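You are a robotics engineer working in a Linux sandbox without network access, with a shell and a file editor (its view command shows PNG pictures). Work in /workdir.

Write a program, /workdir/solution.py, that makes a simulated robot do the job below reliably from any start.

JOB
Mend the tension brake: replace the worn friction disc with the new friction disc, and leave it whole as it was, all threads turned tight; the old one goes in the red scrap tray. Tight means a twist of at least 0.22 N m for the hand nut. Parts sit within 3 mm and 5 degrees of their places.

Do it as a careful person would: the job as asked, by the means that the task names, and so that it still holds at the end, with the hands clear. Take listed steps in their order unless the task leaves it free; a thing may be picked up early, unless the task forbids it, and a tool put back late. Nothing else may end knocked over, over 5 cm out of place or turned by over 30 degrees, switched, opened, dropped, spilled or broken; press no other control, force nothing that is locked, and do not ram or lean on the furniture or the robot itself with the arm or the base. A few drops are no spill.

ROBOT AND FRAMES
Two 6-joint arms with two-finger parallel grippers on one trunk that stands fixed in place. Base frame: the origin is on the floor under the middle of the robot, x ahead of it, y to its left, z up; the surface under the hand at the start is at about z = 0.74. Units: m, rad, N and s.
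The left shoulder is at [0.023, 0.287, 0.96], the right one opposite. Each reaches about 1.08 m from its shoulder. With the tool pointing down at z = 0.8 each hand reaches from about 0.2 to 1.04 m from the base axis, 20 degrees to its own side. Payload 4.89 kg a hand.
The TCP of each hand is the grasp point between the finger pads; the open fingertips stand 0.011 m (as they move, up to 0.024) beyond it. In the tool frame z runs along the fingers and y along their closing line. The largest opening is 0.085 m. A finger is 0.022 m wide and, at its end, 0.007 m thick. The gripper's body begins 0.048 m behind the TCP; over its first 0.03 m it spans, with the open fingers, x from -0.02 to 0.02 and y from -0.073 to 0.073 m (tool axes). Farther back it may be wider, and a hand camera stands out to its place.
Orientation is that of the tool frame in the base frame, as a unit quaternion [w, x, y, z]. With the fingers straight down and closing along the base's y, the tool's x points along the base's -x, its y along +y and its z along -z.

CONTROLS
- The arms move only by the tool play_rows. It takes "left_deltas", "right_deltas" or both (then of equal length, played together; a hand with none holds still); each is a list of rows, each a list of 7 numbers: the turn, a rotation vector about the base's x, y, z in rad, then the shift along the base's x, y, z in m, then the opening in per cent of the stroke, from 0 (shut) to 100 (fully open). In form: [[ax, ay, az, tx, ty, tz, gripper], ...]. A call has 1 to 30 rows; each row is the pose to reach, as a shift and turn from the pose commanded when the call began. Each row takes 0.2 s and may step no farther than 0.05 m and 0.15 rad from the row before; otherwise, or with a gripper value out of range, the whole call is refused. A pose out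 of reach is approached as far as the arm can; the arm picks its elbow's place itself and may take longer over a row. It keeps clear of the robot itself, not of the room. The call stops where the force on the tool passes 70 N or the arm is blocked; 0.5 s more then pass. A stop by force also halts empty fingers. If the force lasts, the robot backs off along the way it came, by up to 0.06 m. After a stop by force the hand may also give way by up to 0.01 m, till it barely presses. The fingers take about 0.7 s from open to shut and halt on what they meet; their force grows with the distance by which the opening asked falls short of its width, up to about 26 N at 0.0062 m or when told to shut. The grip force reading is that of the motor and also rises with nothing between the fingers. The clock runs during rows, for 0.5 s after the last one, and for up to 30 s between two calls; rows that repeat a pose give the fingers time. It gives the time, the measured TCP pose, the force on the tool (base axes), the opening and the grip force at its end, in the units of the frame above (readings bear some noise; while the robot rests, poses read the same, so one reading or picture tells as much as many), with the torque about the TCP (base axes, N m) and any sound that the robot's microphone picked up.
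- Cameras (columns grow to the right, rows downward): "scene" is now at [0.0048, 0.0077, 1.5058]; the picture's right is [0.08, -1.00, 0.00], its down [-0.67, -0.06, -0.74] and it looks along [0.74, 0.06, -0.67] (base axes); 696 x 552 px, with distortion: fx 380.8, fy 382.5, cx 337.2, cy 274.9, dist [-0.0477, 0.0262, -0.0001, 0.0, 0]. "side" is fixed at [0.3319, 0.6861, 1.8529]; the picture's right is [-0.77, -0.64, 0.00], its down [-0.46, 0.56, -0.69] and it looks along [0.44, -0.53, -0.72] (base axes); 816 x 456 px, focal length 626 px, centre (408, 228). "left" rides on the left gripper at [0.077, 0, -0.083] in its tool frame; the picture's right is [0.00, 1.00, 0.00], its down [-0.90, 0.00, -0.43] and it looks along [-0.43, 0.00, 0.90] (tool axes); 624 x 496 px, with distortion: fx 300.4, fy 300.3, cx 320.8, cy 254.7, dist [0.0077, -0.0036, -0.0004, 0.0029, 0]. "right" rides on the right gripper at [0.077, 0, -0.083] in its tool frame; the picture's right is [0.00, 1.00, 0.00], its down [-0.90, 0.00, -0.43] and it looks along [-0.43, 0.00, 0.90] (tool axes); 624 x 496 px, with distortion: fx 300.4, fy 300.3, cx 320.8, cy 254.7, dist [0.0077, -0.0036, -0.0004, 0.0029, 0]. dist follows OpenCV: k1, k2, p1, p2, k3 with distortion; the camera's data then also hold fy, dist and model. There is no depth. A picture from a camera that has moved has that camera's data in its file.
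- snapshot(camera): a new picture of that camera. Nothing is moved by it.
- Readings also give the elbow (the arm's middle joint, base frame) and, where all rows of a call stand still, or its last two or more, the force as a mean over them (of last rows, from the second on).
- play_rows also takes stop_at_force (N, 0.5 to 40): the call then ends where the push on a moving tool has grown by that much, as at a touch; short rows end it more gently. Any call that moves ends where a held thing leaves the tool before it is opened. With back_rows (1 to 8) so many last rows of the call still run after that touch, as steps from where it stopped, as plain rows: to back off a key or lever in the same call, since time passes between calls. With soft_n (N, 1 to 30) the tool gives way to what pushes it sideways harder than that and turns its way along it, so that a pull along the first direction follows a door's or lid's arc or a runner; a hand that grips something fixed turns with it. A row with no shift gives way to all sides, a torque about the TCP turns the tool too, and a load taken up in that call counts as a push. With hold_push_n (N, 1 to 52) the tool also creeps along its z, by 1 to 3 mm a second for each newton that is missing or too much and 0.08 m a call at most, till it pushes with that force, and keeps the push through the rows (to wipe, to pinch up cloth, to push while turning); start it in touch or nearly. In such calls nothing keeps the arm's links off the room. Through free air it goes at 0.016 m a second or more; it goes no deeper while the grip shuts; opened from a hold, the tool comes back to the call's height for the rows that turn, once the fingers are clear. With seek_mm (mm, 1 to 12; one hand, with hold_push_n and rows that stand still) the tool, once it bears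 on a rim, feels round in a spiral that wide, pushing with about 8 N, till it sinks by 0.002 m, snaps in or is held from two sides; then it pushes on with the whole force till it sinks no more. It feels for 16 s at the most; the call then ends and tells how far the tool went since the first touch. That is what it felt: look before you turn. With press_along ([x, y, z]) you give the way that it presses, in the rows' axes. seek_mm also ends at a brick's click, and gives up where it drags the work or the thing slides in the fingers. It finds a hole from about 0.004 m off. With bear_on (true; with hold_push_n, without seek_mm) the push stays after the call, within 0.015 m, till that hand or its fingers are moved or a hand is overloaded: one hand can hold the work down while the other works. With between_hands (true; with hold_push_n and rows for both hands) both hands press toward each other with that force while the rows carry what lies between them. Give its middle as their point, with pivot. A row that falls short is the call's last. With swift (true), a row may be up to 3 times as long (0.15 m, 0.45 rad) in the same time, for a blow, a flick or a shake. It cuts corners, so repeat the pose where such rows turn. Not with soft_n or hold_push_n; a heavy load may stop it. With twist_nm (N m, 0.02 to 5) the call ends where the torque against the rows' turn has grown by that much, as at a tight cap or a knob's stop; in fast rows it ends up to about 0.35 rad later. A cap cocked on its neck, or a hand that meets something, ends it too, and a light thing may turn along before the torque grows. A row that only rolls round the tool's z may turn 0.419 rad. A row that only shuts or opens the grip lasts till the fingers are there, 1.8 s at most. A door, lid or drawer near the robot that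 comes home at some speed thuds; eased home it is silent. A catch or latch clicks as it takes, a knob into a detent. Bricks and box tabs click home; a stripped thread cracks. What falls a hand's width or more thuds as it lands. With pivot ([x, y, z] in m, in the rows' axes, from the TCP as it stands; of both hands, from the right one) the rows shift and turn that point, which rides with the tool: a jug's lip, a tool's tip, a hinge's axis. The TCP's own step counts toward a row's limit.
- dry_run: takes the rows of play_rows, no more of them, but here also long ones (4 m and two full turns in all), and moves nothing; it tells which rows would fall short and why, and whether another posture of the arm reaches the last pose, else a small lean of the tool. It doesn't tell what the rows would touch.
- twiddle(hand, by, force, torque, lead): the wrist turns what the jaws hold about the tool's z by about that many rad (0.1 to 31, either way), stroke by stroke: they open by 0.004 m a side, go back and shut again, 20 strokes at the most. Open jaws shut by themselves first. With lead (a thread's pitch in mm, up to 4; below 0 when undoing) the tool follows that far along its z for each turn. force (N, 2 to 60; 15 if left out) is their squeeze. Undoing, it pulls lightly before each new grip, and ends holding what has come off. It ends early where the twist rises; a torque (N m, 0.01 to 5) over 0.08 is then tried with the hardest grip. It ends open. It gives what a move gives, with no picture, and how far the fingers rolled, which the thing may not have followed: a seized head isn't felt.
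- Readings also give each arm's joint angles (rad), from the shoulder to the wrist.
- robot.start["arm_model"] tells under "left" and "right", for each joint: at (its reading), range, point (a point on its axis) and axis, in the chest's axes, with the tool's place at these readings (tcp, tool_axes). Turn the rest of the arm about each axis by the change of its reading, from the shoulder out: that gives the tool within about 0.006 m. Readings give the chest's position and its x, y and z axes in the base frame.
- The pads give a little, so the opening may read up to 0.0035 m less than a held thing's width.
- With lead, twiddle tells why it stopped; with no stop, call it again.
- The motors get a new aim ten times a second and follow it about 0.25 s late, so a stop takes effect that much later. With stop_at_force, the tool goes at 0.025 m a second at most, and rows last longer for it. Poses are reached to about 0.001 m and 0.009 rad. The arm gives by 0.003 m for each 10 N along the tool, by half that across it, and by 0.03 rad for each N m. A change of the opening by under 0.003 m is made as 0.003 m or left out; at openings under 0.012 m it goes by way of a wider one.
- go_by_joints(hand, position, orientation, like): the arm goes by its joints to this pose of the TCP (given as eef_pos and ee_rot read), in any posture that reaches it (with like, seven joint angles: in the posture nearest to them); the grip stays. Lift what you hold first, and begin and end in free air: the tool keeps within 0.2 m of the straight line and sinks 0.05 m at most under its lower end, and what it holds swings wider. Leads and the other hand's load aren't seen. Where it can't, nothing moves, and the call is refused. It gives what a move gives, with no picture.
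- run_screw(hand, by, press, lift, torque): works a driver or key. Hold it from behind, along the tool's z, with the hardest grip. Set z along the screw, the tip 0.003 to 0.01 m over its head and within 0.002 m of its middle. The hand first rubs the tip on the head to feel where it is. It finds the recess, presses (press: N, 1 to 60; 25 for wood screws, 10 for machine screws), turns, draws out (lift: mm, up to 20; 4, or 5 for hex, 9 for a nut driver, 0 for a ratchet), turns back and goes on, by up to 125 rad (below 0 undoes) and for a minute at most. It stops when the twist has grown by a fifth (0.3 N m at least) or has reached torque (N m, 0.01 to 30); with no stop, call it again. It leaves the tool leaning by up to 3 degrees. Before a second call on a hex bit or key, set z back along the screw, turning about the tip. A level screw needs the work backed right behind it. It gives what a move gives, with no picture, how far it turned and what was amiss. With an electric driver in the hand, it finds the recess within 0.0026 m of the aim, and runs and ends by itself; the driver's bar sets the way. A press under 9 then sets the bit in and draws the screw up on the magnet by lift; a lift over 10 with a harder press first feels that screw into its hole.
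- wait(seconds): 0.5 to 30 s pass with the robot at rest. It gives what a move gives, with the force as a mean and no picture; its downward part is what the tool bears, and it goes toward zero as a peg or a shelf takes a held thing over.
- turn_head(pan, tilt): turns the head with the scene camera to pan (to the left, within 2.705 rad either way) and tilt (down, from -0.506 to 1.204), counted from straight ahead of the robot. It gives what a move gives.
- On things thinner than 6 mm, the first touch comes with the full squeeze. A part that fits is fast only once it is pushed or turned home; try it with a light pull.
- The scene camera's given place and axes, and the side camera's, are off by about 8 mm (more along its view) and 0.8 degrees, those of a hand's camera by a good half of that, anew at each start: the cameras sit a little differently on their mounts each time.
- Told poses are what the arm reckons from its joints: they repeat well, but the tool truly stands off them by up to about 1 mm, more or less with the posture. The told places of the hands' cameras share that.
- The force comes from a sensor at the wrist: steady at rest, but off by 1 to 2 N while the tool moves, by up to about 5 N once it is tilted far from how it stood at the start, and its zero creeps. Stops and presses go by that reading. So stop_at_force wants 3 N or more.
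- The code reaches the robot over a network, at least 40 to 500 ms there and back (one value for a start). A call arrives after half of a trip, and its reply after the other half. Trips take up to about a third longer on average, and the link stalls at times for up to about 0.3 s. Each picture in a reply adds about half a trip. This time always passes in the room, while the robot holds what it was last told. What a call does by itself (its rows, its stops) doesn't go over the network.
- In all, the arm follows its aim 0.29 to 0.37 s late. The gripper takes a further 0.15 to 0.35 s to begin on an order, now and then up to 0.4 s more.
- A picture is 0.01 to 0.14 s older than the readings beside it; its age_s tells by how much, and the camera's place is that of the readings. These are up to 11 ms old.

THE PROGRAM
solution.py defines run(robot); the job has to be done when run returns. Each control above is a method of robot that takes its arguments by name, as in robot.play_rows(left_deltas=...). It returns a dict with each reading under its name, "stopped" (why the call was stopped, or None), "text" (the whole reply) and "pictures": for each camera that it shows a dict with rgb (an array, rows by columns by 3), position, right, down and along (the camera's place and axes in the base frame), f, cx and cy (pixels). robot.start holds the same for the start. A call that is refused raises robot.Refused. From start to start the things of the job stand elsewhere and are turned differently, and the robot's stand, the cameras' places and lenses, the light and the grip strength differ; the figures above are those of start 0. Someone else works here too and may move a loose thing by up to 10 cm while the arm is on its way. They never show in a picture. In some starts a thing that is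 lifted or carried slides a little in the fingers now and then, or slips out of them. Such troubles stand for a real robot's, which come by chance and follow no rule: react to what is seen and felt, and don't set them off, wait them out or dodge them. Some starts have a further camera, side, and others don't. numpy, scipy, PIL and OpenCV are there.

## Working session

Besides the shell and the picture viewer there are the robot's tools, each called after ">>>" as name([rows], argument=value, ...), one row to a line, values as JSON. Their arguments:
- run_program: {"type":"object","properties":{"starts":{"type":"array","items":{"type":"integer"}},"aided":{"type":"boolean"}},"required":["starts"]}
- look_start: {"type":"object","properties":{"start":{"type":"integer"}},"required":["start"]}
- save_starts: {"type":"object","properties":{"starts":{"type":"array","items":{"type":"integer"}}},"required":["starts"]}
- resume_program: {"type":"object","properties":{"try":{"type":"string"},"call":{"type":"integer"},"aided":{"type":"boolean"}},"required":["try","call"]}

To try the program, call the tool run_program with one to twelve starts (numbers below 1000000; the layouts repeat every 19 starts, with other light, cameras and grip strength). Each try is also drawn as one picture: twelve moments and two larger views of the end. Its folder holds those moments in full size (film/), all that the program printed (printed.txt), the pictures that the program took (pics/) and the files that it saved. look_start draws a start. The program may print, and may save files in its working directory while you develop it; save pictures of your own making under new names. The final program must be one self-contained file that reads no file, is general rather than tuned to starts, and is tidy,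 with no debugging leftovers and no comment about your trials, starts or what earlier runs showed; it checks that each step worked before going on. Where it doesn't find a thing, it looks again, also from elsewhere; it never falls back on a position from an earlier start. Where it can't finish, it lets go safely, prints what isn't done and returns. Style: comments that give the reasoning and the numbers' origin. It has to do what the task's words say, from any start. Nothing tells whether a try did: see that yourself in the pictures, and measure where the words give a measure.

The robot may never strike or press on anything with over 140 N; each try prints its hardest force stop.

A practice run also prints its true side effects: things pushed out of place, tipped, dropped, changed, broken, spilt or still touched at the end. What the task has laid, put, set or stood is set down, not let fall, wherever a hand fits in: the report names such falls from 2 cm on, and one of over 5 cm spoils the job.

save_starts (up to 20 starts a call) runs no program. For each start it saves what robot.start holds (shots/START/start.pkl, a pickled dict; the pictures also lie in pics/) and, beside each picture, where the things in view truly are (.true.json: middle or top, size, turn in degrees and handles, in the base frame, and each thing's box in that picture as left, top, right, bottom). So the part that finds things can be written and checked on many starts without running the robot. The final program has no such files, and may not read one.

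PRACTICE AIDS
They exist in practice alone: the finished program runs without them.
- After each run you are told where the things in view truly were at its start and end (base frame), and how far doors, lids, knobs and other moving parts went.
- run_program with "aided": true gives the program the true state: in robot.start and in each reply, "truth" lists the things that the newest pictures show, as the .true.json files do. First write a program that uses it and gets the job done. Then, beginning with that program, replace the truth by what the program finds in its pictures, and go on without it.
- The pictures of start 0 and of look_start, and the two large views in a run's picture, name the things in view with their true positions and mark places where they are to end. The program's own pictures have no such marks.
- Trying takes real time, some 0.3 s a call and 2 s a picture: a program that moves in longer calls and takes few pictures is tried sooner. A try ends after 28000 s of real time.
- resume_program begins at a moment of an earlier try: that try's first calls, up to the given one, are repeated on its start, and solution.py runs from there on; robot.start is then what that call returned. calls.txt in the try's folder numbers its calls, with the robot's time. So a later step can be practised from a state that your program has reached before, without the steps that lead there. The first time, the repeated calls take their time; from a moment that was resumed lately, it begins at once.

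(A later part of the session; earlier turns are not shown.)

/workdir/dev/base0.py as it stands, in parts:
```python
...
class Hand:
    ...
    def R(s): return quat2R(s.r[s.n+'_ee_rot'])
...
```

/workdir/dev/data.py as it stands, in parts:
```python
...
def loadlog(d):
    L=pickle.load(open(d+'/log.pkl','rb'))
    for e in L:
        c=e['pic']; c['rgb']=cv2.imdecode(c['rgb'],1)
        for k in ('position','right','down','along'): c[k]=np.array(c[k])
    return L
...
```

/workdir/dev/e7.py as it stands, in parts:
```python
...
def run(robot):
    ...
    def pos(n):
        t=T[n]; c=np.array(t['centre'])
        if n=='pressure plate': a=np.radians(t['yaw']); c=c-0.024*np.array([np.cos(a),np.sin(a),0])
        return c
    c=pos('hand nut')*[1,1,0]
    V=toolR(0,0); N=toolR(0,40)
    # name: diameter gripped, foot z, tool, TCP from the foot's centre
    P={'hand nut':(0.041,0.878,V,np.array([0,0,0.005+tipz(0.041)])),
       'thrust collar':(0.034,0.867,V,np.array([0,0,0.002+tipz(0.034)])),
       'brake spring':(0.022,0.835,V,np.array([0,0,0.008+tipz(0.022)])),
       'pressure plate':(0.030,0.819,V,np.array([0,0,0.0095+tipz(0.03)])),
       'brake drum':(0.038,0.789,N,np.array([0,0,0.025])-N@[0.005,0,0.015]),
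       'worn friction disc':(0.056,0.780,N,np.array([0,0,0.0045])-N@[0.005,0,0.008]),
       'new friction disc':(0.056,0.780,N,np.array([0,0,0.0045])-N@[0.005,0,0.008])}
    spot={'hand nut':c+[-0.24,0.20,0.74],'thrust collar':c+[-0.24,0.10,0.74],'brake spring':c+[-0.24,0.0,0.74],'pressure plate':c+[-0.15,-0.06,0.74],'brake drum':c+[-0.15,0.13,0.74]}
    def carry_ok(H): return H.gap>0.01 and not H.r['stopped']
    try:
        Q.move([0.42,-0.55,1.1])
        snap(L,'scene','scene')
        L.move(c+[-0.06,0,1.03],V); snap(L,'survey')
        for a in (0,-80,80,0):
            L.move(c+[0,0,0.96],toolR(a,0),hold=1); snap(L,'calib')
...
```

View /workdir/v/a.png

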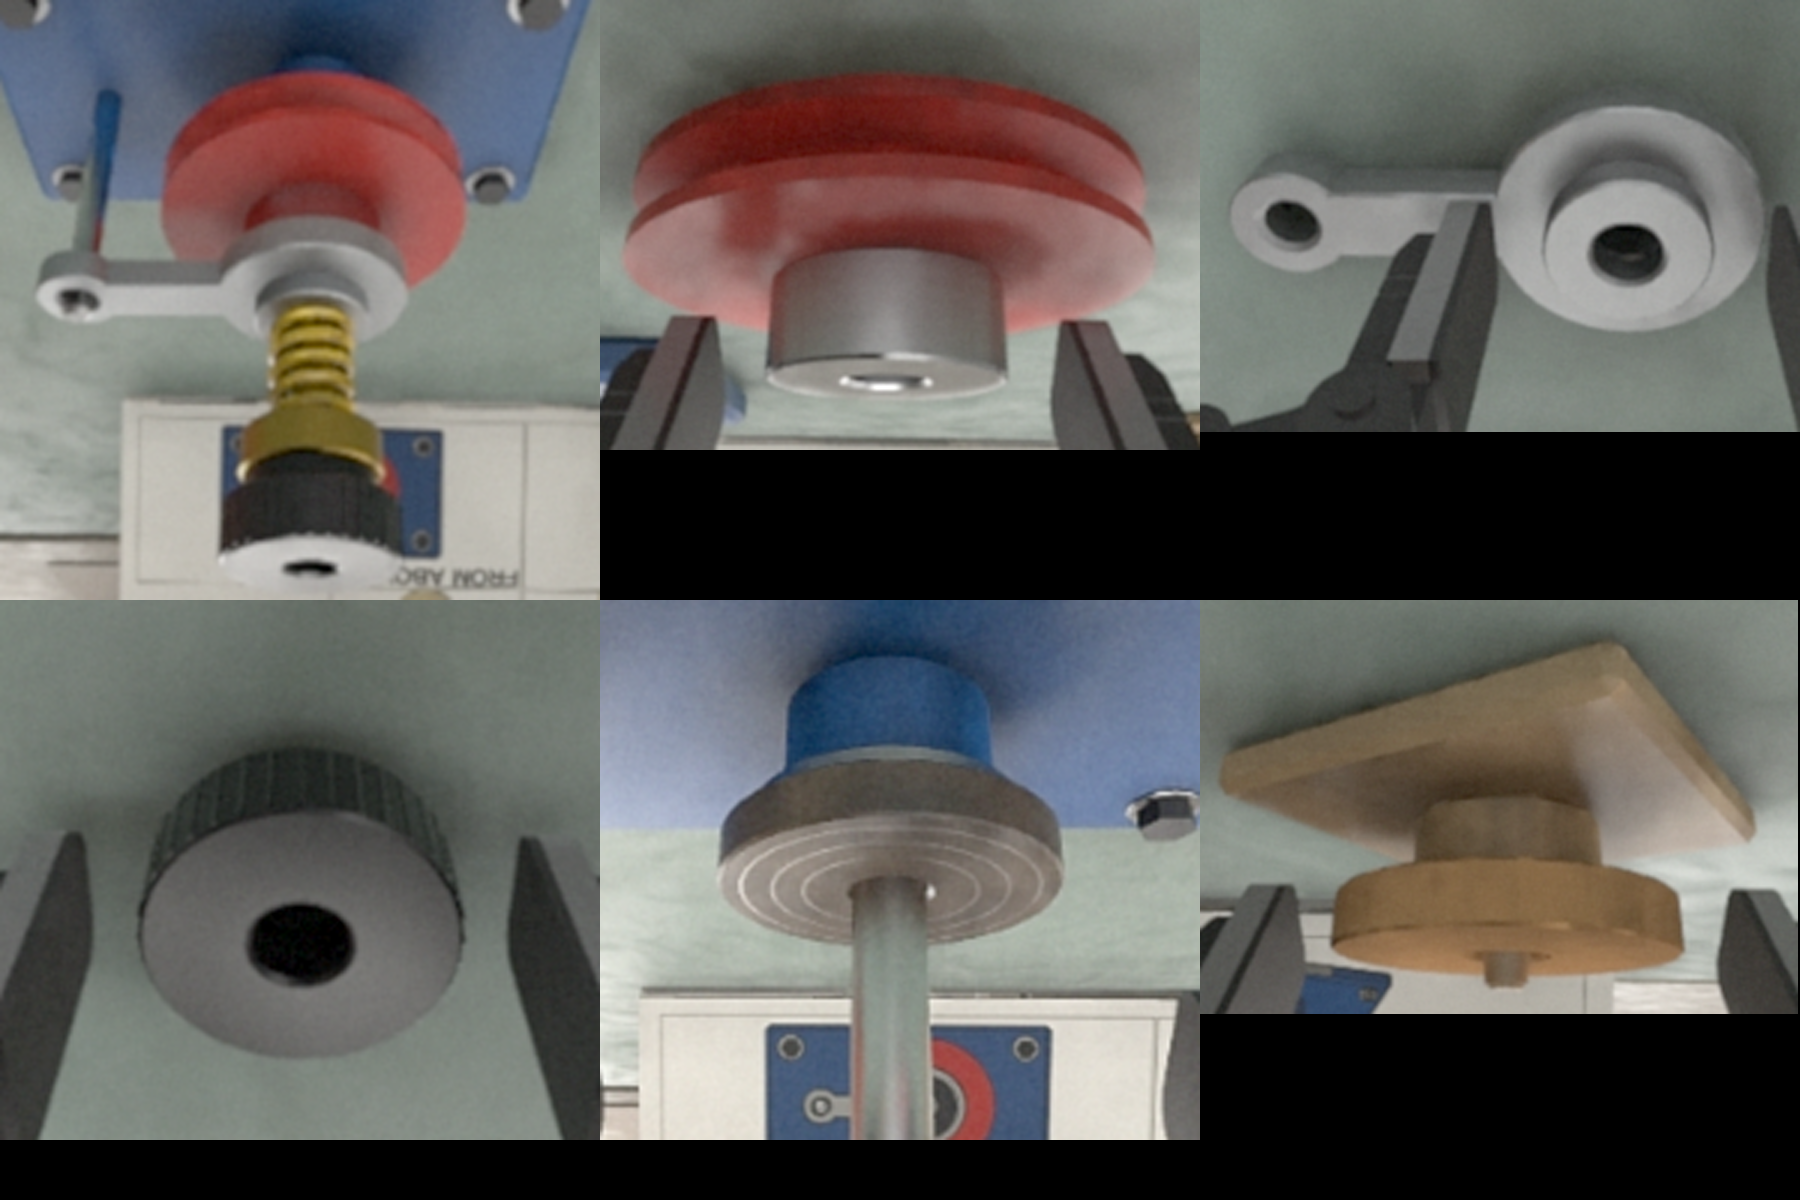

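```bash
cd /workdir; cat > dev/core.py <<'E'
import numpy as np, cv2
from scipy.optimize import least_squares
from scipy.spatial.transform import Rotation
UP=np.array([0,0,1.])
def turn(v): return Rotation.from_rotvec(np.array(v,float)).as_matrix()
def rotvec(R): return Rotation.from_matrix(R).as_rotvec()
class Pose:
    def __init__(s,p=(0,0,0),R=None):
        s.p=np.array(p,float); s.R=np.eye(3) if R is None else np.array(R,float)
    def __call__(s,x): return np.asarray(x)@s.R.T+s.p
    def __matmul__(s,o): return Pose(s(o.p),s.R@o.R)
    def inv(s): return Pose(-s.R.T@s.p,s.R.T)
    def nudged(s,d,axes=np.eye(3)): return Pose(s.p+axes@d[:3],turn(axes@d[3:])@s.R)
def upright(x,y,z,yaw=0.): return Pose([x,y,z],turn([0,0,yaw]))
TINT={'blue':(-.5,-.5,1),'red':(1,-1,0),'yellow':(.5,.5,-1),'orange':(1,-.3,-.7),'dark':(-.33,-.33,-.33),'light':(.33,.33,.33),None:(0,0,0)}
class Piece:
    def __init__(s,pts,tint=None): s.pts=np.asarray(pts,float); s.tint=tint
def lathe(profile,tint=None,x=0.,y=0.):
    a=np.linspace(0,2*np.pi,48,endpoint=False)
    return Piece(np.concatenate([np.c_[x+d/2*np.cos(a),y+d/2*np.sin(a),np.full(48,z)] for d,z in profile])/1000,tint)
def block(xs,ys,zs,tint=None): return Piece(np.array([(x,y,z) for x in xs for y in ys for z in zs])/1000,tint)
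def placed(shape,pose): return [Piece(pose(q.pts),q.tint) for q in shape]
def tip(g): return 0.011+np.sqrt(0.0575**2-(0.037-(0.085-g)/2)**2)-0.044
def fingers(g):
    t=tip(g); h=g/2; out=[]
    for s in (-1,1):
        out.append(Piece([(x,s*y,z) for x in (-.011,.011) for y,z in ((h,t),(h+.007,t),(h+.016,t-.022),(h+.016,t-.04),(h,t-.04))]))
        out.append(Piece([(x,s*y,z) for x in (-.02,.02) for y,z in ((h+.004,t-.04),(h+.022,t-.028),(.073,-.055),(.01,-.055))]))
    return out
class View:
    def __init__(s,pic,mount=None,cover=()):
        s.rgb=cv2.GaussianBlur(np.asarray(pic['rgb'],np.float32),(0,0),0.7)
        s.told=Pose(pic['position'],np.array([pic['right'],pic['down'],pic['along']],float).T)
        s.f=np.array([pic['f'],pic.get('fy',pic['f'])]); s.c=np.array([pic['cx'],pic['cy']],float)
        s.dist=np.array(pic.get('dist',np.zeros(5)),float); s.mount=np.zeros(6) if mount is None else mount
        s.cover=cover; s.size=np.array(s.rgb.shape[1::-1])
    def pose(s,mount=None): return s.told@Pose().nudged(s.mount if mount is None else mount)
    def project(s,P,mount=None):
        X=s.pose(mount).inv()(P); z=np.maximum(X[...,2],0.005)
        x,y=np.clip(X[...,0]/z,-2,2),np.clip(X[...,1]/z,-2,2); k1,k2,p1,p2,k3=s.dist
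        r=x*x+y*y; g=1+k1*r+k2*r*r+k3*r**3
        return s.c+s.f*np.stack([x*g+2*p1*x*y+p2*(r+2*x*x),y*g+p1*(r+2*y*y)+2*p2*x*y],-1)
    def ground(s,uv,z):
        K=np.array([[s.f[0],0,s.c[0]],[0,s.f[1],s.c[1]],[0,0,1]])
        xy=cv2.undistortPoints(np.array(uv,float).reshape(1,1,2),K,s.dist).ravel()
        cam=s.pose(); d=cam.R@[*xy,1]
        return cam.p+d*(z-cam.p[2])/d[2]
    def at(s,uv,img=None):
        uv=uv.astype(np.float32)
        return cv2.remap(s.rgb if img is None else img,uv[...,0],uv[...,1],cv2.INTER_LINEAR,borderMode=cv2.BORDER_REPLICATE)
    def hull(s,pts):
        uv=s.project(pts); i=cv2.convexHull(uv.astype(np.float32),returnPoints=False).ravel()
        e=np.roll(uv[i],-1,0)-uv[i]; ln=np.linalg.norm(e,axis=1)+1e-9
        return i,uv[i],np.c_[e[:,1],-e[:,0]]/ln[:,None],ln
    def outline(s,shape,pose,others=(),gap=3.):
        """samples of the visible outline: body points, picture normals, tints"""
        hulls=[s.hull(pose(q.pts)) for q in shape]; depth=[pose(q.pts.mean(0))[2] for q in shape]
        front=[s.hull(q.pts) for q in (*s.cover,*others)]
        out=[]; total=0
        for k,(q,(i,uv,n,ln)) in enumerate(zip(shape,hulls)):
            run=np.r_[0,np.cumsum(ln)]; d=np.arange(gap/2,run[-1],gap); j=np.searchsorted(run,d,'right')-1
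            t=((d-run[j])/ln[j])[:,None]; P=q.pts[i][j]*(1-t)+np.roll(q.pts[i],-1,0)[j]*t
            px=s.project(pose(P)); ok=np.ones(len(P),bool)
            def outside(h,m): return ((px[:,None]-h[1])*h[2]).sum(2).max(1)>m
            for m,h in enumerate(hulls):
                if (round(depth[m],4),m)>(round(depth[k],4),k): ok&=outside(h,1.5)
            total+=ok.sum()
            for h in front: ok&=outside(h,4)
            ok&=((px>5)&(px<s.size-6)).all(1)
            out.append((P[ok],n[j][ok],np.tile(TINT[q.tint],(ok.sum(),1)),np.full(ok.sum(),k),np.nonzero(ok)[0]))
        return [np.concatenate(x) for x in zip(*out)][:4]+[total]
    def contrast(s,px,n,tint,offs):
        """edge strength along the normals"""
        uv=px[:,None]+n[:,None]*offs[None,:,None]; t=n[:,None,::-1]*[1,-1]
        g=sum(s.at(uv+k*t-n[:,None])-s.at(uv+k*t+n[:,None]) for k in (-1,0,1))/3
        signed=(g*tint[:,None]).sum(2); lum=g.mean(2)
        plain=np.sqrt(lum**2+3*((g-lum[...,None])**2).sum(2))
        return np.where(tint.any(1)[:,None],np.maximum(signed,0),plain)
    def edges(s,px,n,tint,reach):
        offs=np.arange(-reach-.5,reach+.6,.5); e=s.contrast(px,n,tint,offs)
        peak=(e[:,1:-1]>=e[:,:-2])&(e[:,1:-1]>e[:,2:])
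        k=np.argmax(np.minimum(e[:,1:-1],40+.1*e[:,1:-1])*peak*np.exp(-.5*(offs[1:-1]/reach)**2),1)+1; r=np.arange(len(px))
        a,b,c=e[r,k-1],e[r,k],e[r,k+1]
        off=offs[k]+.25*(a-c)/np.minimum(a-2*b+c,-1e-6)
        strength=np.clip((b-3)/9,0,1)*peak[r,k-1]
        return np.clip(off,-reach,reach),strength
    def slide(s,px,n,tint,reach):
        """best shift in the picture"""
        offs=np.arange(-int(reach*1.42)-1,int(reach*1.42)+2.); e=s.contrast(px,n,tint,offs); e=e/(e+12)
        g=np.arange(-reach,reach+1.); sh=np.stack(np.meshgrid(g,g),-1).reshape(-1,2)
        score=e[np.arange(len(px)),np.rint(sh@n.T-offs[0]).astype(int)].mean(1); k=score.argmax()
        return sh[k],score[k]
def fit(views,shape,pose,sigma,mount_sigma=None,reach=(4,2.5,1.5,1.5),slide=0,others=(),axes=np.eye(3)):
    prior=np.r_[sigma,np.zeros(6) if mount_sigma is None else mount_sigma]; free=prior>0
    m0=views[0].mount.copy(); x=np.zeros(free.sum())
    def state(x):
        d=np.zeros(12); d[free]=x*prior[free]; return pose.nudged(d[:6],axes),m0+d[6:]
    for it,w in enumerate(reach):
        cur,m=state(x); obs=[]
        for v in views:
            v.mount=m; P,n,tint,_,_=v.outline(shape,cur,others)
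            if len(P)<10: continue
            px=v.project(cur(P))
            if slide and it==0: px=px+v.slide(px,n,tint,slide)[0]
            off,wt=v.edges(px,n,tint,w); obs.append((v,P,n,px+n*off[:,None],wt))
        if not obs: return pose,0.
        def res(x):
            cur,m=state(x)
            return np.concatenate([((v.project(cur(P),m)-e)*n).sum(1)*wt/(.3*w) for v,P,n,e,wt in obs]+[x])
        def loss(z):
            r=np.array([np.log1p(z),1/(1+z),-1/(1+z)**2]); k=len(x); r[0,-k:],r[1,-k:],r[2,-k:]=z[-k:],1,0
            return r
        x=least_squares(res,x,loss='soft_l1' if it==0 else loss,max_nfev=12).x
    cur,m=state(x)
    for v in views: v.mount=m
    support=np.concatenate([wt*(abs(((v.project(cur(P))-e)*n).sum(1))<1.) for v,P,n,e,wt in obs]).mean()
    return cur,support
def draw(v,shape,pose,sc=3,box=None,others=()):
    P,n,t,_,_=v.outline(shape,pose,others); px=v.project(pose(P))
    if box is None: box=(*np.maximum(px.min(0)-15,0).astype(int),*(px.max(0)+15).astype(int))
    im=(255*(np.clip(v.rgb[box[1]:box[3],box[0]:box[2]],0,255)/255)**.7).astype(np.uint8); im=cv2.resize(im,None,fx=sc,fy=sc,interpolation=cv2.INTER_CUBIC)
    for p in px: cv2.circle(im,tuple(np.rint((p-box[:2]+.5)*sc-.5).astype(int)),1,(0,255,0),-1)
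    return im
def tile(ims,out,cols=3,cell=600):
    M=np.zeros((cell*((len(ims)+cols-1)//cols),cell*cols,3),np.uint8)
    for k,i in enumerate(ims):
        f=min(1,cell/max(i.shape[:2])); i=cv2.resize(i,None,fx=f,fy=f,interpolation=cv2.INTER_AREA)[:cell,:cell]
        M[cell*(k//cols):cell*(k//cols)+i.shape[0],cell*(k%cols):cell*(k%cols)+i.shape[1]]=i
    cv2.imwrite(out,M[...,::-1])
def mkview(e,mount=None):
    return View(e['pic'],mount,placed(fingers(e['gap']),Pose(e['p'],e['R'])) if e['cam'] in('left','right') else ())
E
cat > dev/g1.py <<'E'
import sys; sys.path.insert(0,'/workdir')
from dev.core import *; from dev.data import *
np.set_printoptions(precision=2,suppress=True,linewidth=160)
def brake(D):
    return [block((D['bx0'],D['bx1']),(-D['by'],D['by']),(0,D['bz']),'blue'),
      lathe([(D['dd'],49),(D['dd'],49+D['dz'])],'red'),
      lathe([(D['nd'],138+D['nz']),(D['nd'],138+D['nt'])],'dark')]
D=dict(bx0=-68,bx1=92,by=55,bz=10,dd=84,dz=15,nd=41,nz=6,nt=22)
L=loadlog('runs/009_start0'); c=L[1]['truth']['hand nut']['centre']
V=[mkview(e) for e in L[1:7]]
P=upright(c[0],c[1],0.74,-np.pi/2)
p,s=fit(V,brake(D),P,np.zeros(6),[.005]*3+[.008]*3,reach=(8,6,4,3),slide=15)
print(V[0].mount*1e3,s)
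ims=[draw(v,brake(D),P) for v in V]
for i in (7,19,31):
    v=mkview(L[i],V[0].mount); im=v.rgb.astype(np.uint8).copy()
    for q in v.cover: cv2.polylines(im,[np.rint(v.hull(q.pts)[1]).astype(np.int32)],True,(255,0,0))
    ims.append(im)
tile(ims,'v/a.png')
E
python dev/g1.py
```

```text
[-0.58  0.55  0.76 19.43  0.   12.1 ] 0.26219557910452906
```

View /workdir/v/a.png

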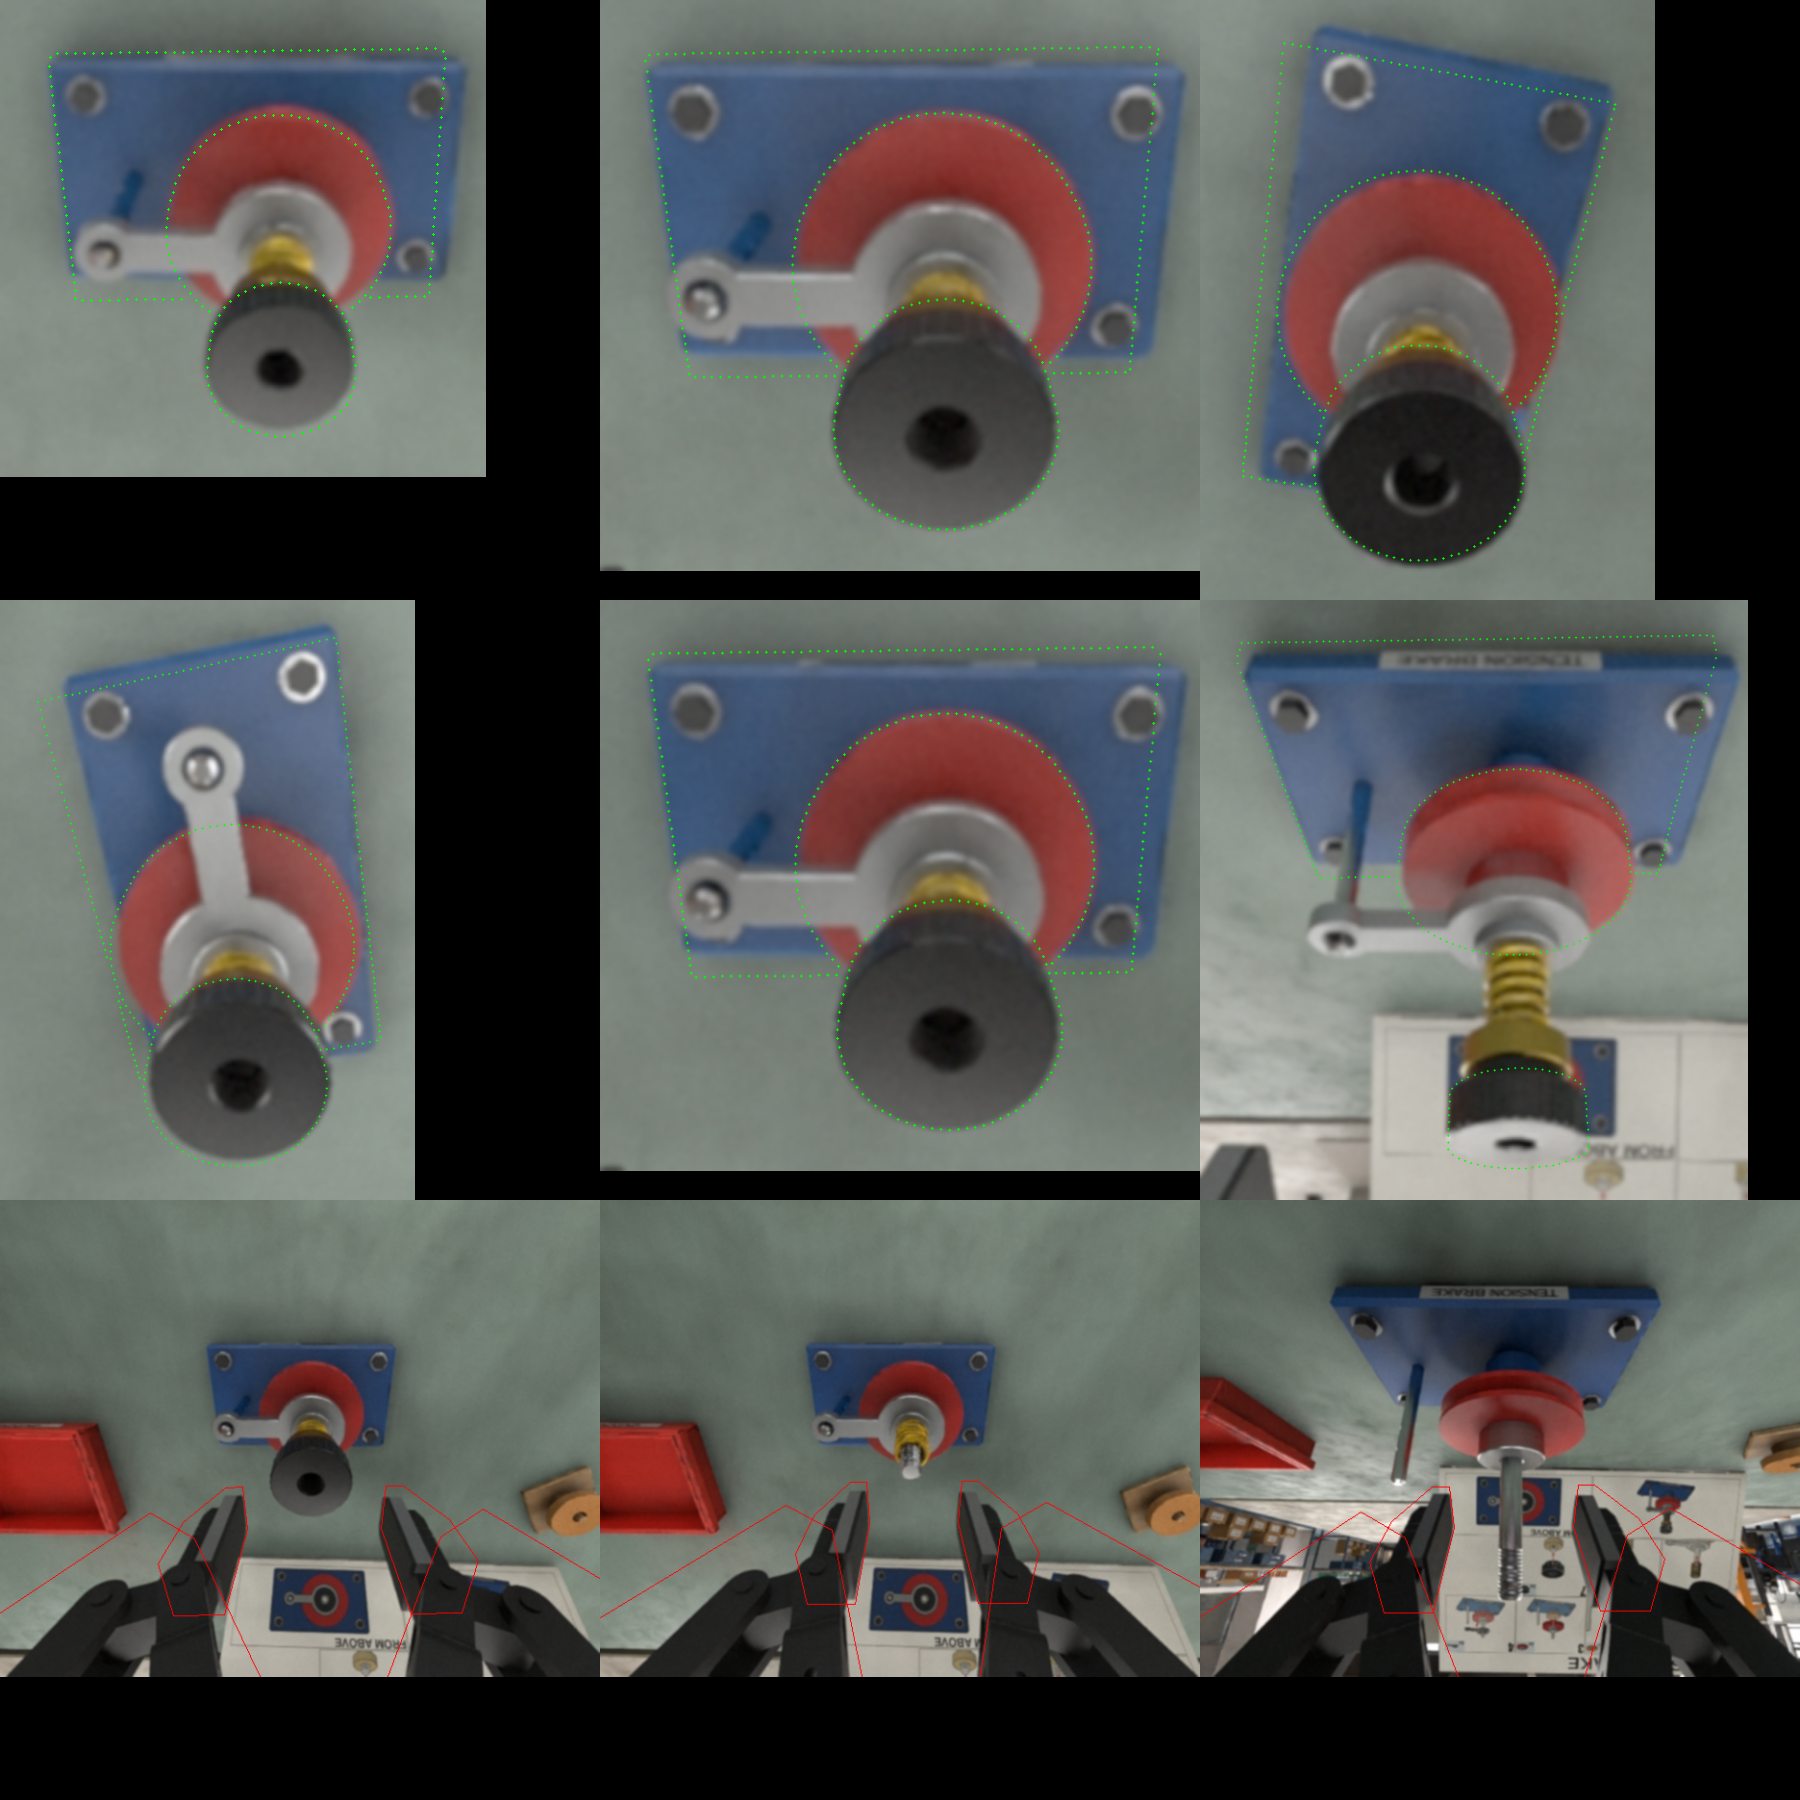

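```bash
cd /workdir; cat > dev/g2.py <<'E'
import sys,json; sys.path.insert(0,'/workdir')
from dev.core import *; from dev.data import *
np.set_printoptions(precision=2,suppress=True,linewidth=160)
def drum(D): return [lathe([(D['dd'],D['d0']),(D['dd'],D['dz'])],'red'),lathe([(D['hd'],D['dz']),(D['hd'],30)])]
def plate(D): return [block((22,D['ex']-8),(-D['aw'],D['aw']),(0,D['az'])),lathe([(D['ed'],0),(D['ed'],D['ez'])],x=D['ex']),lathe([(D['pd'],0),(D['pd'],D['pz'])]),lathe([(D['bd'],D['pz']),(D['bd'],D['bt'])])]
def spring(D): return [lathe([(D['sd'],D['s0']),(D['sd'],D['s1'])],'yellow')]
def collar(D): return [lathe([(D['cd'],D['c0']),(D['cd'],D['c1'])],'yellow')]
def nut(D): return [lathe([(D['nd'],D['nz']),(D['nd'],D['nt'])])]
def disc(D): return [lathe([(D['fd'],D['f0']),(D['fd'],D['f1'])],'orange')]
def base(D): return [block((D['bx0'],D['bx1']),(-D['by'],D['by']),(D['b0'],D['bz']),'blue')]
def brake(D): return base(D)+sum((placed(f(D),Pose([0,0,z])) for f,z in ((drum,.049),(plate,.079),(spring,.095),(collar,.127),(nut,.138))),[])
D=dict(bx0=-75,bx1=91,by=48,b0=0,bz=10,dd=84,d0=0,dz=15,hd=38,nd=41,nz=6,nt=22,ex=63,aw=7,az=7,ed=20,ez=7,pd=50,pz=8,bd=30,bt=16,sd=22,s0=0,s1=32,cd=34,c0=0,c1=11,fd=56,f0=0,f1=9)
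F={'hand nut':nut,'thrust collar':collar,'brake spring':spring,'pressure plate':plate,'brake drum':drum,'new friction disc':disc}
obs=[]; S=[0,1,2,3,5,6,9,10,12]
for si,s in enumerate(S):
    L=loadlog(f'runs/009_start{s}'); c=L[1]['truth']['hand nut']['centre']; P=upright(c[0],c[1],0.74,-np.pi/2)
    V=[mkview(e) for e in L[1:8]]
    fit(V,brake(D),P,np.zeros(6),[.005]*3+[.008]*3,reach=(6,4,3),slide=15)
    for v in V: obs.append([si,v,brake,P,False])
    for e in L:
        for n,f in F.items():
            if e['tag'] in('parked '+n,'at '+n,'over '+n) and n in e['truth']:
                t=e['truth'][n]; a=np.radians(t['yaw']); p=np.array(t['centre'])
                if n=='pressure plate': p-=.024*np.array([np.cos(a),np.sin(a),0])
                v=mkview(e,V[0].mount); P2=upright(p[0],p[1],0.762 if 'disc' in n else 0.74,a)
                if np.linalg.norm(p[:2]-e['p'][:2])<0.04: obs.append([si,v,f,P2,True])
M=np.array([[o for o in obs if o[0]==i][0][1].mount for i in range(len(S))]); keys=list(D); D0=dict(D)
for it,w in enumerate((4,3,2.5,2,1.5,1.5,1.5)):
    n=len(keys)+6*len(S); A=np.zeros((n,n)); b=np.zeros(n); rr=[]
    sh={f:f(D) for f in (brake,*F.values())}; dsh={f:[f({**D,k:D[k]+.1}) for k in keys] for f in sh}
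    for o in obs:
        si,v,f,P,free=o; v.mount=M[si].copy()
        if free: P=o[3]=fit([v],sh[f],P,[.001,.001,0,0,0,.02*(f is plate)],reach=(w,))[0]
        X,nn,tint,pk,_=v.outline(sh[f],P)
        if len(X)<10: continue
        px=v.project(P(X)); off,wt=v.edges(px,nn,tint,w); wt=wt/(1+(off/(.4*w))**2)**.5; rr.append(off[wt>.3])
        J=np.zeros((len(X),n)); near=np.zeros(len(X),int)
        for k in set(pk): near[pk==k]=np.argmin(np.linalg.norm(X[pk==k][:,None]-sh[f][k].pts,axis=2),1)
        for j in range(len(keys)):
            dX=np.zeros_like(X)
            for k in set(pk): dX[pk==k]=(dsh[f][j][k].pts-sh[f][k].pts)[near[pk==k]]
            if dX.any(): J[:,j]=((v.project(P(X+dX))-px)*nn).sum(1)/.1
        for j in range(6): J[:,len(keys)+6*si+j]=((v.project(P(X),v.mount+1e-4*np.eye(6)[j])-px)*nn).sum(1)/.1
        J*=wt[:,None]; y=off*wt
        if free:
            G=np.stack([((v.project(P(X)+1e-4*np.eye(3)[j])-px)*nn).sum(1)/.1*wt for j in range(2)],1)
            K=np.linalg.solve(G.T@G+20*np.eye(2),G.T); A+=J.T@J-(J.T@G)@(K@J); b+=J.T@y-(J.T@G)@(K@y)
        else: A+=J.T@J; b+=J.T@y
    x=np.linalg.solve(A+np.eye(n)*2,b)
    for j,k in enumerate(keys): D[k]+=x[j]
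    M+=x[len(keys):].reshape(-1,6)/1e3; print(it,np.concatenate(rr).std())
print({k:round(float(v),1) for k,v in D.items()}); print(M*1e3)
pickle.dump((D,dict(zip(S,M))),open('dev/geo.pkl','wb'))
ims=[draw(o[1],o[2](D),o[3]) for o in obs if o[0]==1]
tile(ims[1:3]+ims[5:6]+ims[7:],'v/a.png',5,380)
E
time python dev/g2.py
```

```text
0 1.4445416093527501
1 0.9146447612557698
2 0.8062654810815207
3 0.7102204324514164
4 0.6005258951559658
5 0.5935677440559561
6 0.5866374588889468
{'bx0': -74.4, 'bx1': 94.3, 'by': 49.4, 'b0': 2.5, 'bz': 11.9, 'dd': 83.7, 'd0': 0.0, 'dz': 14.2, 'hd': 37.6, 'nd': 41.3, 'nz': 7.7, 'nt': 21.0, 'ex': 62.9, 'aw': 5.2, 'az': 11.5, 'ed': 19.1, 'ez': 8.7, 'pd': 48.2, 'pz': 9.7, 'bd': 27.8, 'bt': 16.7, 'sd': 21.3, 's0': 1.1, 's1': 30.0, 'cd': 33.1, 'c0': -1.0, 'c1': 10.0, 'fd': 55.5, 'f0': 0.4, 'f1': 8.8}
[[  0.48  -3.18  -0.57   0.99  -4.95  -8.  ]
 [ -2.25   1.94   0.5    1.5   -1.48   0.84]
 [  2.54   2.65   0.18  -4.51 -10.02  -0.44]
 [  1.34   3.18  -1.01  -2.39  -0.53   6.7 ]
 [  0.61   1.27   3.44   1.72   3.65   6.09]
 [  5.26   1.76   1.41   2.5   -6.32   3.96]
 [ -8.47  -3.29  -0.97   3.7   -3.24   2.18]
 [  4.36   1.81   4.72   5.3   -5.59  -5.04]
 [ -1.97   2.57  -2.25   0.19   3.07  -0.  ]]
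real	0m30.125s
user	0m53.287s
sys	0m1.049s
```

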